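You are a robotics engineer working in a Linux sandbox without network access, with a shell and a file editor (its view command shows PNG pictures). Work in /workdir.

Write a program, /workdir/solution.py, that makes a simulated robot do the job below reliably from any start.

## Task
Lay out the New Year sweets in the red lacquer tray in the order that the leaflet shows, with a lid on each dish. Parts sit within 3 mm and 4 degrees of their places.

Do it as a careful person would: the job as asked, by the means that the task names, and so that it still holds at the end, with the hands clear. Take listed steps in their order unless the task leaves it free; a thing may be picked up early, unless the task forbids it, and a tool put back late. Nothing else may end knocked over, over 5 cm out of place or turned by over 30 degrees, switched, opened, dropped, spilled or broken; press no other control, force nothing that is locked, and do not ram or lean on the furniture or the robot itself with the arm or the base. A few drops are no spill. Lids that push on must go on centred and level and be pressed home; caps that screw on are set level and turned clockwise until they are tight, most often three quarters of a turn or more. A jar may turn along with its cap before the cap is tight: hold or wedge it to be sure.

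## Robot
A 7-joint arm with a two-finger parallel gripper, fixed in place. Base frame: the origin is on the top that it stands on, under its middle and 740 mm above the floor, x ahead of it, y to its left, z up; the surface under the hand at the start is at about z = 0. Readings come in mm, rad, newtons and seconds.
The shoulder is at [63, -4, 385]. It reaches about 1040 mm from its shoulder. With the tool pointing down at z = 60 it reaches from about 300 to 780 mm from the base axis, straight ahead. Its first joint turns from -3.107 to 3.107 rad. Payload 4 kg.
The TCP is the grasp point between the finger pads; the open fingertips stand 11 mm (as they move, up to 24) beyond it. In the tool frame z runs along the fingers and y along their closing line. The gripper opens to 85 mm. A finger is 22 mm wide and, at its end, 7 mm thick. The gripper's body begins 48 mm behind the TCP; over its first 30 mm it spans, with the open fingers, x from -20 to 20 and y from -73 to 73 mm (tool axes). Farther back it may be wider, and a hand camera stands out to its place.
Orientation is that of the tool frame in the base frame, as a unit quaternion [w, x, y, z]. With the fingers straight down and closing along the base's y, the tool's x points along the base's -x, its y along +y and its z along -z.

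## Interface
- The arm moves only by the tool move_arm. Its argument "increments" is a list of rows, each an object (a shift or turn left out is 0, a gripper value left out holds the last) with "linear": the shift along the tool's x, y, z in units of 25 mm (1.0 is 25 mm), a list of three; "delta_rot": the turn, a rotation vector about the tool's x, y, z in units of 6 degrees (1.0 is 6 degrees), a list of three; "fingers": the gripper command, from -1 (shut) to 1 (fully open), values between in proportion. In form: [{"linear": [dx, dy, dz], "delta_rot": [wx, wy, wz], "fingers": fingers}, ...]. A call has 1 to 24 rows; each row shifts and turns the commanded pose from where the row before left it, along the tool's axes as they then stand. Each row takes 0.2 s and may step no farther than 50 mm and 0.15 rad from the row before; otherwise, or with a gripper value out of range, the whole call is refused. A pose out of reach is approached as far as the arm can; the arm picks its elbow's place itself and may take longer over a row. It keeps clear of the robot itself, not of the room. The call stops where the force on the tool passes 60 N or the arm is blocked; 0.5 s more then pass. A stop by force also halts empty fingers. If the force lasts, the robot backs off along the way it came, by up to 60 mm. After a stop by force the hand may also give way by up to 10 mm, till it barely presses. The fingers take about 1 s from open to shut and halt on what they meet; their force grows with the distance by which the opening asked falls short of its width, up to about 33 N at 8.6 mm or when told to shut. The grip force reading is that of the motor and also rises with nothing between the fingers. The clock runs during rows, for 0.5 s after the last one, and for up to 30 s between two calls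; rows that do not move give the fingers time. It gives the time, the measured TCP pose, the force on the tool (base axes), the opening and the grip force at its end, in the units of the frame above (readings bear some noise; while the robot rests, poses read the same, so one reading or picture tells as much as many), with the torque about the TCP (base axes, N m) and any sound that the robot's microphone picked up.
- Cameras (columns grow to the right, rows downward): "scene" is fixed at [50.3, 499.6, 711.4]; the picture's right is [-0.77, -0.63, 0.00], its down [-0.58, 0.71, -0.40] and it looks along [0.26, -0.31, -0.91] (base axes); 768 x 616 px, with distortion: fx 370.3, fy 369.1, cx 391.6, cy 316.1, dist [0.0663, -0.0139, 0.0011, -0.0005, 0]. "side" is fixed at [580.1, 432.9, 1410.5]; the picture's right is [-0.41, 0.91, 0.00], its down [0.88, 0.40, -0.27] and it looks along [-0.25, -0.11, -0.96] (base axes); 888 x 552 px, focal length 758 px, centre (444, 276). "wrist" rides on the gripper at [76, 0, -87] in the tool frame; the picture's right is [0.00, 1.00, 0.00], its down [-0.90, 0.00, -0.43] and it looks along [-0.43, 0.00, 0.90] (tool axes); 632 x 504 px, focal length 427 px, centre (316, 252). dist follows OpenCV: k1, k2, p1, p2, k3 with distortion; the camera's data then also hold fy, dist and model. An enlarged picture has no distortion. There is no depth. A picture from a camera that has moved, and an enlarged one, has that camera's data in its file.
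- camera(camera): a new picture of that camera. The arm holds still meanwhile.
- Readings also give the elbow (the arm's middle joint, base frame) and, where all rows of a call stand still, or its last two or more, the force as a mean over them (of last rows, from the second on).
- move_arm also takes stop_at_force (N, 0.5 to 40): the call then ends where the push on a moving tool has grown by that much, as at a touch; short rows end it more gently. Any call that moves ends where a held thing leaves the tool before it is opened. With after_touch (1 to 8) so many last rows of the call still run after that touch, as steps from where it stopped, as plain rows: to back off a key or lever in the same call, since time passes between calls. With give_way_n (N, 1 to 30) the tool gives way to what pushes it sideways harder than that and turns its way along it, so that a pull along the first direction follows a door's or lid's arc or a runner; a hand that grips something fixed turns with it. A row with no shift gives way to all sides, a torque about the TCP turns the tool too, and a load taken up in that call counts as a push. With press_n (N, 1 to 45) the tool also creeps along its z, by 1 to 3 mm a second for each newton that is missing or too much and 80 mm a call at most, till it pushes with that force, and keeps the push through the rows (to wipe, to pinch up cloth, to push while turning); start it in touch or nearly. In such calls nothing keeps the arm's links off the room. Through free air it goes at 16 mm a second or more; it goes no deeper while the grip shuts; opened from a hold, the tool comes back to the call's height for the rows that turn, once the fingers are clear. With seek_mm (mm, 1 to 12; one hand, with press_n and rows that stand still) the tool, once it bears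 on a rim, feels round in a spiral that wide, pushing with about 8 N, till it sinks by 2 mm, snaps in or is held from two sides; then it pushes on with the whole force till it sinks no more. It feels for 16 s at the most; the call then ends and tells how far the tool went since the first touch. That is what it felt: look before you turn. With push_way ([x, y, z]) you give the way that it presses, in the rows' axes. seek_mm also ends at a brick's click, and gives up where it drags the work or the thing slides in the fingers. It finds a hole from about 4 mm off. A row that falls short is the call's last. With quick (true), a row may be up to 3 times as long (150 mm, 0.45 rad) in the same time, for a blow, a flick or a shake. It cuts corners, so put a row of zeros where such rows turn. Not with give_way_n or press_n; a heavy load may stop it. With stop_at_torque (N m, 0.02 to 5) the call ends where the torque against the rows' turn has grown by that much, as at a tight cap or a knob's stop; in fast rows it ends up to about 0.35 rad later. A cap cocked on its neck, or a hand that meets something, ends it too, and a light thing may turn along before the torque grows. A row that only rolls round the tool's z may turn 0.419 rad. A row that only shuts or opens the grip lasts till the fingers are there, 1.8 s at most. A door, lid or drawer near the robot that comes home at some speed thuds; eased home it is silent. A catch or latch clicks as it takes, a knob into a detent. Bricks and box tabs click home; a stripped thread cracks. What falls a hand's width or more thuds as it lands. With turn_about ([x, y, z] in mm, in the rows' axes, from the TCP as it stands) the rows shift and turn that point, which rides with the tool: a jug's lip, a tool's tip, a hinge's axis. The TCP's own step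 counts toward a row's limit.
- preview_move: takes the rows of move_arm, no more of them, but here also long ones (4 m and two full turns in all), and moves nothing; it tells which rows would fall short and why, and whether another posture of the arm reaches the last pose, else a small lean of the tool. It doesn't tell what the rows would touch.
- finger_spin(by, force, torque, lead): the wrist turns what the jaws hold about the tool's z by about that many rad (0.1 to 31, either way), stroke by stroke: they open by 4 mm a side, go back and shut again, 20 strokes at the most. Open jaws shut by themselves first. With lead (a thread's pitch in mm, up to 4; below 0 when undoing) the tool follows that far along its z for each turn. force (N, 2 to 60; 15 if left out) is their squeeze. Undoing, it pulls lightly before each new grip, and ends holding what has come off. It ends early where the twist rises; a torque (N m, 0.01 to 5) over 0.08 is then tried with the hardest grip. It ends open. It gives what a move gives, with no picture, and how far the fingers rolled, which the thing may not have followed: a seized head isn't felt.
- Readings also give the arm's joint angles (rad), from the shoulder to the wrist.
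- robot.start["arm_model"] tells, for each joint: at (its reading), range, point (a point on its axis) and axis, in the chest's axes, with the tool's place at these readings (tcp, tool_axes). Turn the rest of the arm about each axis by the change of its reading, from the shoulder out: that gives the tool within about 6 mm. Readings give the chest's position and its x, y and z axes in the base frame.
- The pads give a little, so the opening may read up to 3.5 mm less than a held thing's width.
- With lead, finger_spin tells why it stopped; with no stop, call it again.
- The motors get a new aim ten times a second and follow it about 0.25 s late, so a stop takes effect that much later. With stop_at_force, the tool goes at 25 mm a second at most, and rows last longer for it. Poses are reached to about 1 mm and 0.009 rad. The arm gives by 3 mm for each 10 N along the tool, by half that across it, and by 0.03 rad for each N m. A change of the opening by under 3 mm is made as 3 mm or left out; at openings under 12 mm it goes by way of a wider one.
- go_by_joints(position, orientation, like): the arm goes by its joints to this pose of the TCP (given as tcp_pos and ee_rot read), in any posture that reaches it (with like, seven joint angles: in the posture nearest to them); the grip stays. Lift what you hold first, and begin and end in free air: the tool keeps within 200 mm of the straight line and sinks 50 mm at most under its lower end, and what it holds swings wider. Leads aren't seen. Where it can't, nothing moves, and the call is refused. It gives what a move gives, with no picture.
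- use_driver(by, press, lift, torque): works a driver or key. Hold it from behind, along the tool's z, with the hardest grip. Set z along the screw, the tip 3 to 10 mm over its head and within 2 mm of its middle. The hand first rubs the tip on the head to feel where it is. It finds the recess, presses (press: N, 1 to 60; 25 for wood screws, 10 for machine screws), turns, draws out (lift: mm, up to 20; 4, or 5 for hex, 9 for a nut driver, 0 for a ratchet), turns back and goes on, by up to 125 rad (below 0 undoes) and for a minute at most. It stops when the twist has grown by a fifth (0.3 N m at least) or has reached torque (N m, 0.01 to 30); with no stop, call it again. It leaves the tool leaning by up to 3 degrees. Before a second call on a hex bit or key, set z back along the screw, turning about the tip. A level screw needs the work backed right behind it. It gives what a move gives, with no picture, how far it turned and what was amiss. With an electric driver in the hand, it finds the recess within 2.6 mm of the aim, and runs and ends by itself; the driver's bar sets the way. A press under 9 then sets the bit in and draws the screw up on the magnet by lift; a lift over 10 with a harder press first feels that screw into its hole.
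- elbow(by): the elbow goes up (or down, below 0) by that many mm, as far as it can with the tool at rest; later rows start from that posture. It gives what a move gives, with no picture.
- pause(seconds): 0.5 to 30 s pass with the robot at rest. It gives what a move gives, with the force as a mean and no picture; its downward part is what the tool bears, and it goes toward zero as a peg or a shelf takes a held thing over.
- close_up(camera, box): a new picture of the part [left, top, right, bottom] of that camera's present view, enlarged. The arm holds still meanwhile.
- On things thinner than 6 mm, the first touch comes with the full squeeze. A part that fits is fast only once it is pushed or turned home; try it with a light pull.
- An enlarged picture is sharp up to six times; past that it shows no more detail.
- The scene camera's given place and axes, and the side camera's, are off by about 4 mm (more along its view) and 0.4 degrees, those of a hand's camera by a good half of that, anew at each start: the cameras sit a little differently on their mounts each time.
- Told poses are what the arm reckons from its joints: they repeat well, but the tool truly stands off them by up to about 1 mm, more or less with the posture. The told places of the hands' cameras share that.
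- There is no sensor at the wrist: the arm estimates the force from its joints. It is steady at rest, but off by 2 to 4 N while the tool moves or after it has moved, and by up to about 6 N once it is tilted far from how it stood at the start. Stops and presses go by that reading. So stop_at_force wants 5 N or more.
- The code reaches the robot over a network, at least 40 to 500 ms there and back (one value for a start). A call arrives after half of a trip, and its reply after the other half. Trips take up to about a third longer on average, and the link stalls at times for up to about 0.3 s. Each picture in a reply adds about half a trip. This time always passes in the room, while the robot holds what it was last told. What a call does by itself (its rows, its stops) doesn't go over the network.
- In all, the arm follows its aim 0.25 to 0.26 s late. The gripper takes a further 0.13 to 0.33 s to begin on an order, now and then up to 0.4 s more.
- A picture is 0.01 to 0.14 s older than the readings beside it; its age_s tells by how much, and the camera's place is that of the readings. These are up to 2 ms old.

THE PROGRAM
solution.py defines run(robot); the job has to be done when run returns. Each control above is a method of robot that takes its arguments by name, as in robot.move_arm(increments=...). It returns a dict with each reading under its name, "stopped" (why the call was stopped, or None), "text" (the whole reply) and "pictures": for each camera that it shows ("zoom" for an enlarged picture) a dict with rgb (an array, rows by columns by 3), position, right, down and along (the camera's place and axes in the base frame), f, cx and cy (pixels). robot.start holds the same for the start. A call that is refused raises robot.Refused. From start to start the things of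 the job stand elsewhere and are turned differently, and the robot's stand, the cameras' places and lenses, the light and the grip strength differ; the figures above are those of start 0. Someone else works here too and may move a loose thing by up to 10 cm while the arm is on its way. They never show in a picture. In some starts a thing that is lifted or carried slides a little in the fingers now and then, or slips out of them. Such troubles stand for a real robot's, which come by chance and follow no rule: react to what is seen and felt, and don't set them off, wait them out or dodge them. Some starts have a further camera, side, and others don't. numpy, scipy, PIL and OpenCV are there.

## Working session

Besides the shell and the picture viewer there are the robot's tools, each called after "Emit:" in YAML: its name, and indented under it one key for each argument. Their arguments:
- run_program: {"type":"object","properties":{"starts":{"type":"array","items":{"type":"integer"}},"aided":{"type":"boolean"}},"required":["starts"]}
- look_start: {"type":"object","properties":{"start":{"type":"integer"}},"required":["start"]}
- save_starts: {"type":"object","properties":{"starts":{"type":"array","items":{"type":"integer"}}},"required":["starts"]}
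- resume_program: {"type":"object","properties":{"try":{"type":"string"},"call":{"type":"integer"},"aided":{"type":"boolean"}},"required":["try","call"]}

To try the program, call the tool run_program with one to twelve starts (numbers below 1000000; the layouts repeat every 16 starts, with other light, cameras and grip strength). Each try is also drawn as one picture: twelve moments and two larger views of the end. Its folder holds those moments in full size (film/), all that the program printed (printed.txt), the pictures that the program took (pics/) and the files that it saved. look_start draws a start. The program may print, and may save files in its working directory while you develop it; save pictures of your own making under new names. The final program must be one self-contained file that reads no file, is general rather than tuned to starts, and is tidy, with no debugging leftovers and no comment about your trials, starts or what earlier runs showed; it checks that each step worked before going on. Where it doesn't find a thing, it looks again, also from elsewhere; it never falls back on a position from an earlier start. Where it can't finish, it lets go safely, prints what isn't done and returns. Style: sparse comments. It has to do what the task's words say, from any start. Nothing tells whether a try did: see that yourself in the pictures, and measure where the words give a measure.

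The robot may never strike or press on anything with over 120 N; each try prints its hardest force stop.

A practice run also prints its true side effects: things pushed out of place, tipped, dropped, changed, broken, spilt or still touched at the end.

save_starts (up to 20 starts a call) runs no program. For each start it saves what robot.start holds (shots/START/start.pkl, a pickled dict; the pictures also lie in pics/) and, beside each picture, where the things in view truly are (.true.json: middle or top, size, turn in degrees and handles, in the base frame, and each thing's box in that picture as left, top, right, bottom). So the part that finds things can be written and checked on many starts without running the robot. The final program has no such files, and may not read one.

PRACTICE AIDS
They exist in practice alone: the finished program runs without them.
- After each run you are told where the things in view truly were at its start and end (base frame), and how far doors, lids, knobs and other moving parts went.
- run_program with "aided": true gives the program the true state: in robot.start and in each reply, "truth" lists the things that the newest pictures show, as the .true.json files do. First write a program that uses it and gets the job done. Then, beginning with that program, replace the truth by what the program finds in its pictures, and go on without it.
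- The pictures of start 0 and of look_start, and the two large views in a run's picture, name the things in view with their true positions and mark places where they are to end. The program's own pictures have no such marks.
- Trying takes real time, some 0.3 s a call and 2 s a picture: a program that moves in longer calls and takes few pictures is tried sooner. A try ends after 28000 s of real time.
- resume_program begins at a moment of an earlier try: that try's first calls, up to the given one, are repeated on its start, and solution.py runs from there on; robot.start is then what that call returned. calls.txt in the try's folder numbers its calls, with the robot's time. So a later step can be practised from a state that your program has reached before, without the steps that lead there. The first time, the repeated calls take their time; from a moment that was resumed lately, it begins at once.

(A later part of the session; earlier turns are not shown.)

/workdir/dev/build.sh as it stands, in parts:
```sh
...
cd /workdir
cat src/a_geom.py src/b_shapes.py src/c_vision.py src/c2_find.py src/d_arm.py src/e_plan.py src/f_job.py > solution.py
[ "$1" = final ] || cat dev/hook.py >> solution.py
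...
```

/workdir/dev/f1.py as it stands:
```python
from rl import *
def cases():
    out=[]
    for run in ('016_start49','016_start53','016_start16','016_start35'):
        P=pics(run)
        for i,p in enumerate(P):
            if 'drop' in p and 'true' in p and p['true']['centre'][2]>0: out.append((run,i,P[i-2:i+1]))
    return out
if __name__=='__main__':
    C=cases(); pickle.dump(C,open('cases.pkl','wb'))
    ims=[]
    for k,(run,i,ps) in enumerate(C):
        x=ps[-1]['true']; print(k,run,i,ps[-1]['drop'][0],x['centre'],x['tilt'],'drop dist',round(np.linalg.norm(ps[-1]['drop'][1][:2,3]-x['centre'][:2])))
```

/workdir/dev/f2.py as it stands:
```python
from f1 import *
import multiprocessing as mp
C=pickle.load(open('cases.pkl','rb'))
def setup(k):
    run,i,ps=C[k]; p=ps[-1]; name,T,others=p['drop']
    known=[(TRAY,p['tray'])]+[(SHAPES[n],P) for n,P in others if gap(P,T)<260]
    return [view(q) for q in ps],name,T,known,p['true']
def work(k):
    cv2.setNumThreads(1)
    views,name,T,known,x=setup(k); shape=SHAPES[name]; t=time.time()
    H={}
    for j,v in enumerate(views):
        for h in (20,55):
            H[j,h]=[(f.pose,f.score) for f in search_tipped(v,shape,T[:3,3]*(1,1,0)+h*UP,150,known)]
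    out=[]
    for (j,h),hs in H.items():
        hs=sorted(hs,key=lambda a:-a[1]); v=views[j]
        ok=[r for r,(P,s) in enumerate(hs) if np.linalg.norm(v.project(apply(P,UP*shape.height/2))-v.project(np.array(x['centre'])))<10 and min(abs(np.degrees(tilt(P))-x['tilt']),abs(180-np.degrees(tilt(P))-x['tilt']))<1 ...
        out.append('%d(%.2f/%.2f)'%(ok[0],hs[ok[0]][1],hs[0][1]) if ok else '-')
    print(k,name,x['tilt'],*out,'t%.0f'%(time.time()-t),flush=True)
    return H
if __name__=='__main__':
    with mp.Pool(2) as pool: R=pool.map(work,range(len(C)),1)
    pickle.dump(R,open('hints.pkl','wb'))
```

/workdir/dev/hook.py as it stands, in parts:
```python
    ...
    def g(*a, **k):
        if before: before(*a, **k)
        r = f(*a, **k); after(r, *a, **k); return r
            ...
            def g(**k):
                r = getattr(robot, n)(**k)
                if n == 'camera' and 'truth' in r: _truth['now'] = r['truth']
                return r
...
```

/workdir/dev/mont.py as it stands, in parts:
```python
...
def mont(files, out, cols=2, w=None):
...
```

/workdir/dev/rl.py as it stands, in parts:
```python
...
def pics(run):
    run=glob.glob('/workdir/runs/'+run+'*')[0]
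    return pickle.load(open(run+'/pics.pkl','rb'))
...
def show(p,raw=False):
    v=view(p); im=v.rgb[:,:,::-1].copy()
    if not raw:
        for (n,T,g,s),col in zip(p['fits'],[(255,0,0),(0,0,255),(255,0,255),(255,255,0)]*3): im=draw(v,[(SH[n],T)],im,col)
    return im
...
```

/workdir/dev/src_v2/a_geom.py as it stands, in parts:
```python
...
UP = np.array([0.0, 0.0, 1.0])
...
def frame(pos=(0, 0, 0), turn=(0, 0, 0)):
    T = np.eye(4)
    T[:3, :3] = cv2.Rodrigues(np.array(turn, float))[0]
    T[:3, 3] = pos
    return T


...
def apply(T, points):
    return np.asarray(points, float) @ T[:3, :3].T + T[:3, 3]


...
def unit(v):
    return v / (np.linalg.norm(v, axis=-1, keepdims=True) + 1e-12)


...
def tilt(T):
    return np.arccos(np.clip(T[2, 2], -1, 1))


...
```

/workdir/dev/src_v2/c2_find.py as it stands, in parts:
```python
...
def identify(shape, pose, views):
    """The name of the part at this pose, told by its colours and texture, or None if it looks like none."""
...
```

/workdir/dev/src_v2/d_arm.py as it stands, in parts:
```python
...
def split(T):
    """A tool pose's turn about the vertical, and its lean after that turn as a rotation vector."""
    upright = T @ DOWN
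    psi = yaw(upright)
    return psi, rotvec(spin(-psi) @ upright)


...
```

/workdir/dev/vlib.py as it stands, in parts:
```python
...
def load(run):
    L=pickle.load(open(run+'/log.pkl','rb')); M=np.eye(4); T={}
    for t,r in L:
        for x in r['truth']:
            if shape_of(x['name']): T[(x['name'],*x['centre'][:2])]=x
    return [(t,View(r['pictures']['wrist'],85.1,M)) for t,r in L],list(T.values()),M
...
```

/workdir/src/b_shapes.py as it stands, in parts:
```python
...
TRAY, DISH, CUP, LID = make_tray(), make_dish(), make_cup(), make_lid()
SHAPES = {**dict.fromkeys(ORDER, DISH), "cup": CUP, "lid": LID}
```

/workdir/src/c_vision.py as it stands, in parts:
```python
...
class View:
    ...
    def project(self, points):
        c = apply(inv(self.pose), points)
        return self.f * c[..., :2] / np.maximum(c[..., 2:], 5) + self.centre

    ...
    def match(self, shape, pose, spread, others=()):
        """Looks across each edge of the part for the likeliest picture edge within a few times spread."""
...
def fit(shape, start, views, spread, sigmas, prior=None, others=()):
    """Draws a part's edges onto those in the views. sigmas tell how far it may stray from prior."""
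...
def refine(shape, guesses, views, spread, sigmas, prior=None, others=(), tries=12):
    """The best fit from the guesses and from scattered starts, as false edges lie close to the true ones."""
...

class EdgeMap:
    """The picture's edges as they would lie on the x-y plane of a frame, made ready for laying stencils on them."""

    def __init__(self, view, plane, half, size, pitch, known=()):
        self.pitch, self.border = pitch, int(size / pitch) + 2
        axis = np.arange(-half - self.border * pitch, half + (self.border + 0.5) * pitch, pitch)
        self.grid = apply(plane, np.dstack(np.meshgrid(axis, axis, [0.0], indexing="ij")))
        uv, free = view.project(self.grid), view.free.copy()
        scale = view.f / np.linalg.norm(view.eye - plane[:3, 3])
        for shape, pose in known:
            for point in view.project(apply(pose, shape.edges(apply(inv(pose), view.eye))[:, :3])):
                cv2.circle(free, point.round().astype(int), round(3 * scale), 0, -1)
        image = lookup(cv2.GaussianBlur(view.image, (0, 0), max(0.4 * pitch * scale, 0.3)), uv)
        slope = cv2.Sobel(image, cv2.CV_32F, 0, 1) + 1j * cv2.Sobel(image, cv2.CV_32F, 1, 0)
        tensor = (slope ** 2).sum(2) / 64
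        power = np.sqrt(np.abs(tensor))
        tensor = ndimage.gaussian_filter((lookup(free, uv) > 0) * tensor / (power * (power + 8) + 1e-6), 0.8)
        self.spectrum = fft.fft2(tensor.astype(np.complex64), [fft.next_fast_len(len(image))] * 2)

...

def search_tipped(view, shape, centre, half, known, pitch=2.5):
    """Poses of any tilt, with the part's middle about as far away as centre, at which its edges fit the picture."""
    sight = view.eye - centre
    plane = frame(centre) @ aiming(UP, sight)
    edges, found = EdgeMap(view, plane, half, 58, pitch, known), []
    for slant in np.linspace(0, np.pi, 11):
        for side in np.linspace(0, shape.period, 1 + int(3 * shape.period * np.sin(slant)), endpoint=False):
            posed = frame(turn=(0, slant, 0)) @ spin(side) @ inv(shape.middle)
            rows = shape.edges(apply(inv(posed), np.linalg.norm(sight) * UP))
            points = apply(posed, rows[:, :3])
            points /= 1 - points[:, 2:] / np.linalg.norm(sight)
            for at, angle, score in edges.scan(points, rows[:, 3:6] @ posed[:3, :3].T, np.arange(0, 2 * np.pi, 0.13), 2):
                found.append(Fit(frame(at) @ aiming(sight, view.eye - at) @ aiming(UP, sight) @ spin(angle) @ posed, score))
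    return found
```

```bash
cd /workdir; python - <<'EOF'
p='src/c_vision.py'; s=open(p).read()
s=s.replace('''    for slant in np.linspace(0, np.pi, 11):
        for side''','''    for slant in np.linspace(0, np.pi, 11):
        if shape is LID and abs(np.cos(slant)) < 0.4:
            continue
        for side''')
s=s.replace("round(3 * scale)","round(MASK * scale)").replace("class EdgeMap:","MASK = 3\nclass EdgeMap:")
open(p,'w').write(s)
EOF
cd dev; cat > f3.py <<'EOF'
from f2 import *
import vlib
def work(a):
    k,pitch,mask=a
    cv2.setNumThreads(1); search_tipped.__globals__['MASK']=mask
    views,name,T,known,x=setup(k); shape=SHAPES[name]; t=time.time(); out=[]
    for j,v in enumerate(views):
        hs=sorted([(f.pose,f.score) for f in search_tipped(v,shape,T[:3,3]*(1,1,0)+35*UP,120,known if mask else [],pitch)],key=lambda a:-a[1])
        ok=[r for r,(P,s) in enumerate(hs) if np.linalg.norm(v.project(apply(P,UP*shape.height/2))-v.project(np.array(x['centre'])))<10 and min(abs(np.degrees(tilt(P))-x['tilt']),abs(180-np.degrees(tilt(P))-x['tilt']))<18]
        out.append('%d(%.2f/%.2f)'%(ok[0],hs[ok[0]][1],hs[0][1]) if ok else '-')
    print(k,pitch,mask,name,x['tilt'],*out,'t%.0f'%(time.time()-t),flush=True)
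if __name__=='__main__':
    with mp.Pool(2) as pool: pool.map(work,[(k,p,m) for k in (2,3,6,10,11,19) for p,m in ((2.5,3),(2.5,1.5),(1.8,2),(1.8,0))],1)
EOF
OMP_NUM_THREADS=1 timeout 570 python f3.py | sort -n; python - <<'EOF'
from f2 import *
mont([show(q,1)[60:400,130:500] for k in (2,3,6,10,11) for q in C[k][2]],'/workdir/dev/v.png',5,None)
EOF
```

```text
2 1.8 0 lid 0 10(0.56/0.63) 20(0.58/0.63) - t8
2 1.8 2 lid 0 4(0.47/0.48) 0(0.46/0.46) - t8
2 2.5 1.5 lid 0 20(0.45/0.54) 0(0.47/0.47) - t4
2 2.5 3 lid 0 35(0.39/0.47) 11(0.37/0.43) - t4
3 1.8 0 lid 0 4(0.54/0.56) 1(0.56/0.57) 4(0.52/0.56) t8
3 1.8 2 lid 0 4(0.46/0.47) 2(0.38/0.40) 2(0.47/0.49) t8
3 2.5 1.5 lid 0 3(0.45/0.46) 2(0.42/0.44) 3(0.45/0.47) t4
3 2.5 3 lid 0 4(0.39/0.40) 64(0.31/0.36) 17(0.42/0.45) t4
6 1.8 0 lid 0 13(0.52/0.57) 22(0.46/0.56) - t8
6 1.8 2 lid 0 0(0.43/0.43) 2(0.44/0.46) 33(0.39/0.48) t8
6 2.5 1.5 lid 0 11(0.42/0.45) 26(0.42/0.47) - t4
6 2.5 3 lid 0 5(0.36/0.38) 24(0.39/0.46) 45(0.34/0.43) t4
10 1.8 0 lid 26 23(0.56/0.71) 0(0.71/0.71) 68(0.53/0.70) t7
10 1.8 2 lid 26 0(0.50/0.50) 0(0.63/0.63) 0(0.47/0.47) t8
10 2.5 1.5 lid 26 11(0.48/0.50) 0(0.61/0.61) 54(0.43/0.54) t4
10 2.5 3 lid 26 2(0.44/0.45) 0(0.55/0.55) 3(0.41/0.44) t4
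11 1.8 0 lid 19 73(0.44/0.72) 32(0.57/0.67) 13(0.62/0.73) t7
11 1.8 2 lid 19 118(0.32/0.44) 0(0.46/0.46) 0(0.48/0.48) t8
11 2.5 1.5 lid 19 - 0(0.47/0.47) 2(0.52/0.53) t4
11 2.5 3 lid 19 - 20(0.38/0.42) 1(0.43/0.43) t4
19 1.8 0 lid 31 30(0.50/0.66) 0(0.61/0.61) 24(0.55/0.61) t7
19 1.8 2 lid 31 0(0.47/0.47) 0(0.58/0.58) 0(0.52/0.52) t7
19 2.5 1.5 lid 31 2(0.49/0.51) 0(0.55/0.55) 10(0.50/0.54) t4
19 2.5 3 lid 31 0(0.47/0.47) 0(0.52/0.52) 4(0.46/0.48) t4
```

View /workdir/dev/v.png

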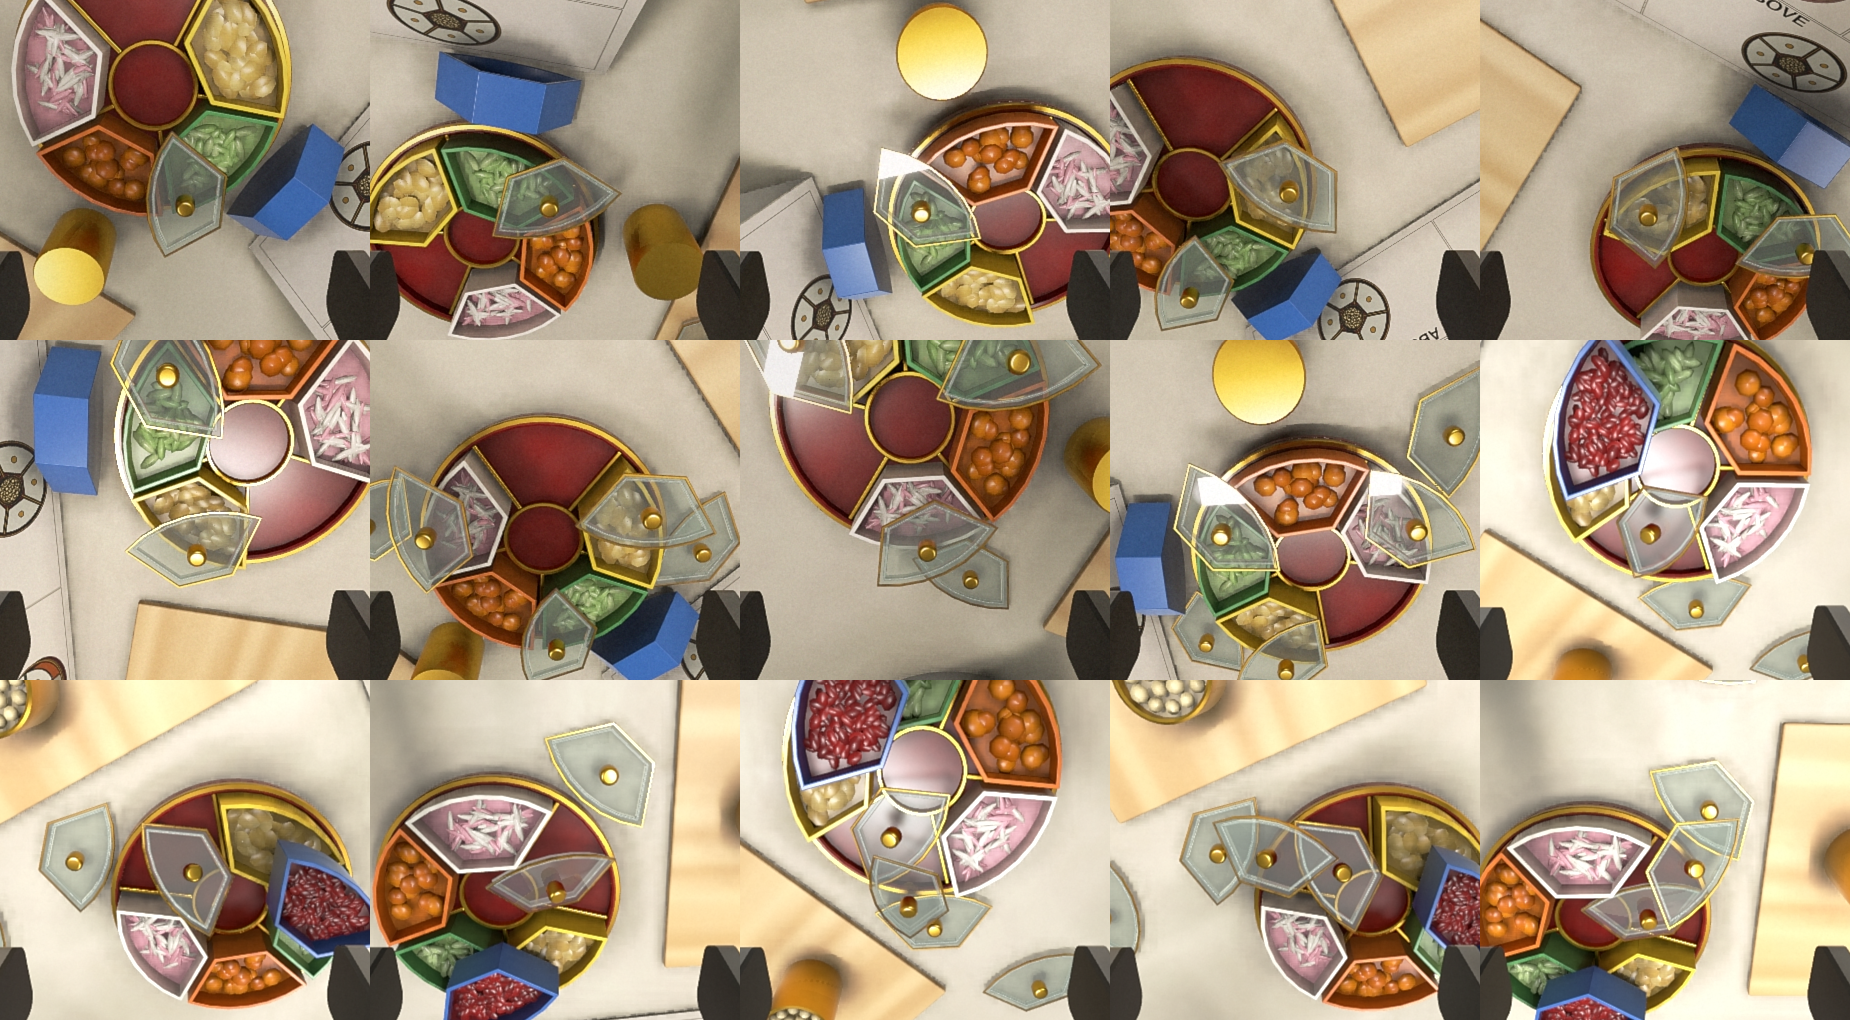

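```bash
cd /workdir; python - <<'EOF'
p='src/c_vision.py'; s=open(p).read()
s=s.replace("round(MASK * scale)","round(2 * scale)").replace("MASK = 3\n","").replace("known, pitch=2.5):","known, pitch=1.8):")
open(p,'w').write(s)
EOF
cd dev; cat > f4.py <<'EOF'
from f2 import *
def old_cases():
    out=[]
    for run,i,name in (('011_start48',46,'green'),('011_start47',70,'cup'),('011_start47',197,'cup'),('011_start47',197,'lid'),('011_start48',226,'lid'),('011_start48',273,'lid')):
        P=pics(run); p=dict(P[i]); n,T,loose=p['round']
        X=[x for x in p['truth'] if name in x['name'] and 'board' not in x['name'] and 'yaw' in x]
        x=max(X,key=lambda x:x['tilt']+x['centre'][2]-0.1*np.linalg.norm(T[:2,3]-x['centre'][:2]))
        others=[(k.split()[0],S) for k,S in p['seated'].items()]+[(n,S) for n,S in loose if np.linalg.norm(S[:2,3]-x['centre'][:2])>25]
        p['drop']=(name,frame(np.array(x['centre'])+(20,10,0)),others); p['true']=x
        out.append((run,i,[P[i-2],P[i-1],p]))
    return out
def work(k):
    cv2.setNumThreads(1)
    views,name,T,known,x=setup(k); shape=SHAPES[name]
    c=T[:3,3]*(1,1,0)
    if np.linalg.norm(c[:2]-x['centre'][:2])>100: c=(c+np.array(x['centre'])*(1,1,0))/2
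    return [[(f.pose,f.score) for f in search_tipped(v,shape,c+35*UP,120,known)] for v in views]
if __name__=='__main__':
    if len(C)==32: C+=old_cases(); pickle.dump(C,open('cases.pkl','wb'))
    with mp.Pool(2) as pool: R=pool.map(work,range(len(C)),1)
    pickle.dump(R,open('hints.pkl','wb'))
EOF
time OMP_NUM_THREADS=1 timeout 570 python f4.py
cat > f5.py <<'EOF'
from f2 import *
R=pickle.load(open('hints.pkl','rb'))
FREE=(30,30,30,0.5,0.5,0.5)
def alike(shape,A,B,mm,rad):
    A,B=A@shape.middle,B@shape.middle
    return np.linalg.norm(A[:3,3]-B[:3,3])<mm and (np.linalg.norm(A[:3,2]-B[:3,2]) if shape is CUP else np.linalg.norm(A[:3,:3]-B[:3,:3])/1.41)<rad
def work(k):
    cv2.setNumThreads(1); t=time.time()
    views,name,T,known,x=setup(k); shape=SHAPES[name]
    hints=sorted([(s,P,v) for v,h in zip(views,R[k]) for P,s in h],key=lambda a:-a[0])
    tried=[]; fits=[]
    for s,P,v in hints:
        if any(w is v and alike(shape,P,Q,10,0.4) for w,Q in tried): continue
        tried.append((v,P))
        if len(tried)>60: break
        one=fit(shape,P,[v],3,FREE).pose
        ray=unit((one@shape.middle)[:3,3]-v.eye)
        starts=[frame(d*ray)@one for d in range(-30,31,6)]
        def q(S):
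            ms=[m for m in (w.match(shape,S,2.0) for w in views) if m]
            return np.mean([ (m.weight*(np.abs(m.miss)<2.5)).mean() for m in ms]) if ms else 0
        f=fit(shape,max(starts,key=q),views,3,FREE); fits.append(f)
    fits.sort(key=lambda f:-f.score); keep=[]
    for f in fits:
        if not any(alike(shape,f.pose,g.pose,6,0.2) for g in keep): keep.append(f)
    keep=[refine(shape,[f.pose],views,2,FREE,tries=2) if i<0 else f for i,f in enumerate(keep[:5])]
    def d(f):
        c=apply(f.pose,UP*shape.height/2); return '%.2f e%.0f t%.0f %s'%(f.score,np.linalg.norm(c-x['centre']),np.degrees(tilt(f.pose)),(identify(shape,f.pose,views) or '-')[:3])
    print(k,name,x['tilt'],'|',' | '.join(d(f) for f in keep[:4]),'t%.0f'%(time.time()-t),flush=True)
    return [(f.pose,f.score) for f in keep]
if __name__=='__main__':
    with mp.Pool(2) as pool: F=pool.map(work,range(len(C)),1)
    pickle.dump(F,open('fits.pkl','wb'))
EOF
```

```text
real	3m2.731s
user	5m57.094s
sys	0m0.903s
```

```bash
cd /workdir/dev; OMP_NUM_THREADS=1 timeout 570 python f5.py | sort -n
```

```text
0 blue 90 | 0.92 e111 t1 yel | 0.89 e133 t0 ora | 0.82 e2 t90 - | 0.78 e2 t90 whi t5
1 cup 180 | 0.65 e1 t2 - | 0.64 e2 t179 - | 0.49 e9 t163 - | 0.47 e152 t170 - t5
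2 lid 0 | 0.74 e1 t0 lid | 0.57 e12 t176 lid | 0.47 e109 t167 - | 0.46 e8 t17 lid t10
3 lid 0 | 0.77 e2 t0 lid | 0.58 e12 t176 lid | 0.42 e11 t33 lid | 0.42 e20 t143 lid t11
4 lid 0 | 0.80 e1 t1 lid | 0.57 e12 t177 lid | 0.45 e6 t34 lid | 0.44 e3 t152 lid t11
5 lid 0 | 0.92 e1 t1 lid | 0.60 e10 t176 lid | 0.46 e20 t117 lid | 0.44 e32 t62 - t11
6 lid 0 | 0.79 e1 t0 lid | 0.61 e9 t179 lid | 0.44 e108 t10 - | 0.41 e11 t120 lid t10
7 blue 0 | 0.98 e1 t0 blu | 0.90 e1 t180 blu | 0.52 e65 t173 yel | 0.50 e114 t152 - t5
8 lid 0 | 0.68 e1 t1 lid | 0.49 e10 t179 lid | 0.46 e10 t2 lid | 0.41 e173 t172 lid t10
9 lid 0 | 0.79 e1 t1 lid | 0.52 e9 t177 lid | 0.42 e14 t122 lid | 0.41 e9 t24 - t10
10 lid 26 | 0.78 e1 t26 lid | 0.51 e9 t155 lid | 0.49 e12 t164 lid | 0.46 e69 t176 lid t10
11 lid 19 | 0.79 e1 t20 - | 0.57 e8 t161 lid | 0.50 e13 t159 lid | 0.44 e84 t146 lid t10
12 lid 0 | 0.81 e1 t1 lid | 0.54 e109 t4 lid | 0.53 e10 t178 lid | 0.52 e109 t176 lid t10
13 yellow 0 | 0.99 e1 t0 yel | 0.94 e1 t180 yel | 0.58 e80 t169 - | 0.55 e85 t159 - t5
14 white 84 | 0.96 e104 t0 yel | 0.91 e1 t84 whi | 0.84 e1 t96 - | 0.56 e102 t174 yel t5
15 orange 24 | 0.91 e1 t24 ora | 0.83 e1 t156 ora | 0.50 e66 t176 - | 0.49 e68 t172 - t5
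16 blue 0 | 1.00 e1 t0 blu | 0.61 e16 t28 blu | 0.61 e5 t175 blu | 0.54 e12 t0 blu t6
17 green 0 | 0.93 e97 t0 blu | 0.82 e2 t0 gre | 0.73 e2 t179 gre | 0.61 e95 t175 blu t5
18 lid 0 | 0.81 e92 t11 lid | 0.72 e2 t1 lid | 0.63 e93 t170 lid | 0.58 e12 t178 lid t10
19 lid 31 | 0.70 e1 t31 lid | 0.54 e9 t152 lid | 0.48 e125 t81 lid | 0.41 e4 t174 lid t10
20 lid 0 | 0.84 e2 t1 lid | 0.64 e12 t178 lid | 0.46 e2 t142 lid | 0.44 e6 t125 lid t10
21 yellow 0 | 0.99 e1 t0 yel | 0.59 e3 t176 yel | 0.56 e3 t164 yel | 0.55 e12 t156 yel t5
22 orange 0 | 0.92 e1 t0 ora | 0.63 e3 t174 ora | 0.51 e12 t150 ora | 0.50 e10 t29 ora t5
23 blue 90 | 1.00 e96 t0 ora | 0.85 e2 t90 - | 0.82 e2 t90 - | 0.57 e99 t174 ora t5
24 green 16 | 0.98 e1 t16 gre | 0.88 e2 t164 gre | 0.56 e93 t147 - | 0.48 e9 t138 gre t5
25 white 20 | 0.99 e1 t20 whi | 0.92 e1 t161 whi | 0.54 e5 t176 whi | 0.53 e149 t148 - t5
26 cup 180 | 0.65 e3 t177 - | 0.57 e2 t2 - | 0.41 e163 t50 - | 0.38 e8 t161 - t4
27 lid 0 | 0.76 e1 t1 lid | 0.63 e12 t174 lid | 0.48 e117 t160 lid | 0.45 e12 t162 lid t9
28 lid 0 | 0.82 e1 t1 lid | 0.57 e9 t178 lid | 0.53 e6 t11 lid | 0.42 e14 t123 lid t10
29 lid 8 | 0.78 e1 t8 lid | 0.55 e10 t174 lid | 0.41 e24 t111 lid | 0.39 e5 t165 lid t10
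30 lid 0 | 0.80 e2 t1 lid | 0.54 e9 t179 lid | 0.46 e3 t156 lid | 0.43 e7 t28 - t10
31 lid 9 | 0.72 e2 t8 lid | 0.59 e11 t171 - | 0.52 e16 t161 - | 0.48 e2 t139 lid t10
32 green 90 | 1.00 e61 t0 yel | 0.91 e61 t180 yel | 0.76 e3 t90 - | 0.73 e3 t90 gre t5
33 cup 47 | 0.61 e3 t130 - | 0.53 e3 t46 cup | 0.48 e91 t164 - | 0.46 e81 t11 - t5
34 cup 78 | 0.76 e3 t79 - | 0.76 e3 t101 - | 0.52 e81 t161 - | 0.51 e73 t179 - t5
35 lid 0 | 0.63 e2 t1 lid | 0.49 e108 t115 lid | 0.48 e78 t156 lid | 0.47 e77 t156 lid t10
36 lid 148 | 0.71 e10 t25 - | 0.67 e1 t149 lid | 0.49 e1 t26 lid | 0.47 e100 t176 lid t10
37 lid 148 | 0.74 e1 t149 lid | 0.72 e10 t26 - | 0.50 e15 t37 - | 0.50 e27 t117 - t9
```

```bash
cd /workdir; grep -hE "DROP|TROUBLE" runs/016_start16/log.txt runs/016_start35/log.txt | cut -c1-200 | sed -E 's/([0-9]\.[0-9]{2})[0-9]+/\1/g'
```

```text
DROP yellow [ 326.41  263.62   89.43 -173.87   57.58] bend 0.97 roll 1.77 [-0.73  1.39 -0.85  2.27 -0.54  0.11  2.52]
DROP white [425.91 226.47 114.14 109.15  63.1 ] bend 1.58 roll -0.77 [ 1.28  1.3   0.29  1.21  0.46  1.49 -0.96]
DROP orange [264.14 128.25  99.72 -34.27  64.19] bend 1.43 roll 1.17 [-0.06  1.21 -0.04  1.57 -0.33  1.43  1.4 ]
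DROP blue [310.17  18.89  79.16  49.77  60.26] bend 1.43 roll -0.39 [-0.16  1.17  0.24  1.53 -0.49  1.5  -0.01]
DROP green [329.41 -31.77  79.09  85.2   63.01] bend 1.18 roll 0.83 [-0.84  1.09  0.2   1.95 -0.81  1.3   1.62]
DROP cup [ 402.18 -110.62   92.74 -111.09   86.1 ] bend 1.27 roll 0.81 [0.47 1.13 0.12 1.64 0.61 1.23 0.36]
DROP lid [ 483.77   13.1    84.05 -133.68   86.01] bend 1.02 roll -1.59 [-0.77  1.12 -0.03  2.29 -1.76  1.    0.32]
DROP lid [336.31 355.36  86.83  86.1   86.04] bend 1.16 roll -1.88 [ 0.35  1.16  0.14  2.4  -2.06  1.3   0.36]
DROP lid [ 525.68  138.28   89.24 -131.01   85.87] bend 1.00 roll -1.65 [-0.29  1.08  0.1   2.1  -1.69  1.09  0.02]
TROUBLE stopped in row 3: the force on the tool changed by as much as was asked; the commanded pose now lies on the row's line, as far along as the tool got
DROP yellow [ 289.63 -260.67   84.16 -135.6    62.8 ] bend 1.26 roll -0.72 [ 0.06  1.18  0.25  1.74  0.59  1.13 -1.21]
DROP orange [269.18 191.84  71.21 -96.41  63.11] bend 1.59 roll -1.23 [ 1.33  1.32  0.39  1.35  0.03  1.54 -1.14]
DROP blue [330.59 250.39  86.06  32.64  57.48] bend 1.11 roll -1.00 [ 0.    1.08 -0.    1.87 -0.91  1.12 -0.19]
DROP green [ 310.29   45.77   86.11 -140.05   64.68] bend 1.53 roll 1.89 [0.58 1.23 0.05 1.45 0.26 1.53 1.75]
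DROP white [ 447.85 -119.01   90.18   20.9    62.93] bend 1.13 roll 0.02 [-1.27  1.2  -0.12  2.35  1.39 -1.   -1.09]
DROP cup [ 581.43  239.58   85.9  -114.75   85.79] bend 1.11 roll 1.43 [ 0.88  1.18 -0.22  1.53  1.34  1.27  0.43]
DROP lid [ 498.85 -262.91   74.11  -13.37   86.  ] bend 1.05 roll -1.43 [-0.96  1.16  0.28  1.76 -1.44  1.28 -0.23]
DROP lid [365.48 137.45  79.09 138.02  85.98] bend 1.38 roll -0.62 [-0.14  1.19 -0.04  1.5  -0.49  1.37 -0.29]
DROP lid [468.9  126.6  100.03   5.96  86.16] bend 1.54 roll -0.74 [-0.23  1.23 -0.07  1.23 -0.56  1.51 -0.48]
DROP lid [572.96 -31.9   74.38  89.56  86.01] bend 1.34 roll 1.08 [0.55 1.26 0.15 1.28 0.75 1.28 0.61]
DROP lid [ 490.86 -253.9    83.23  -93.79   86.05] bend 1.32 roll -1.08 [-1.12  1.22 -0.06  1.35 -0.83  1.29 -0.54]
```

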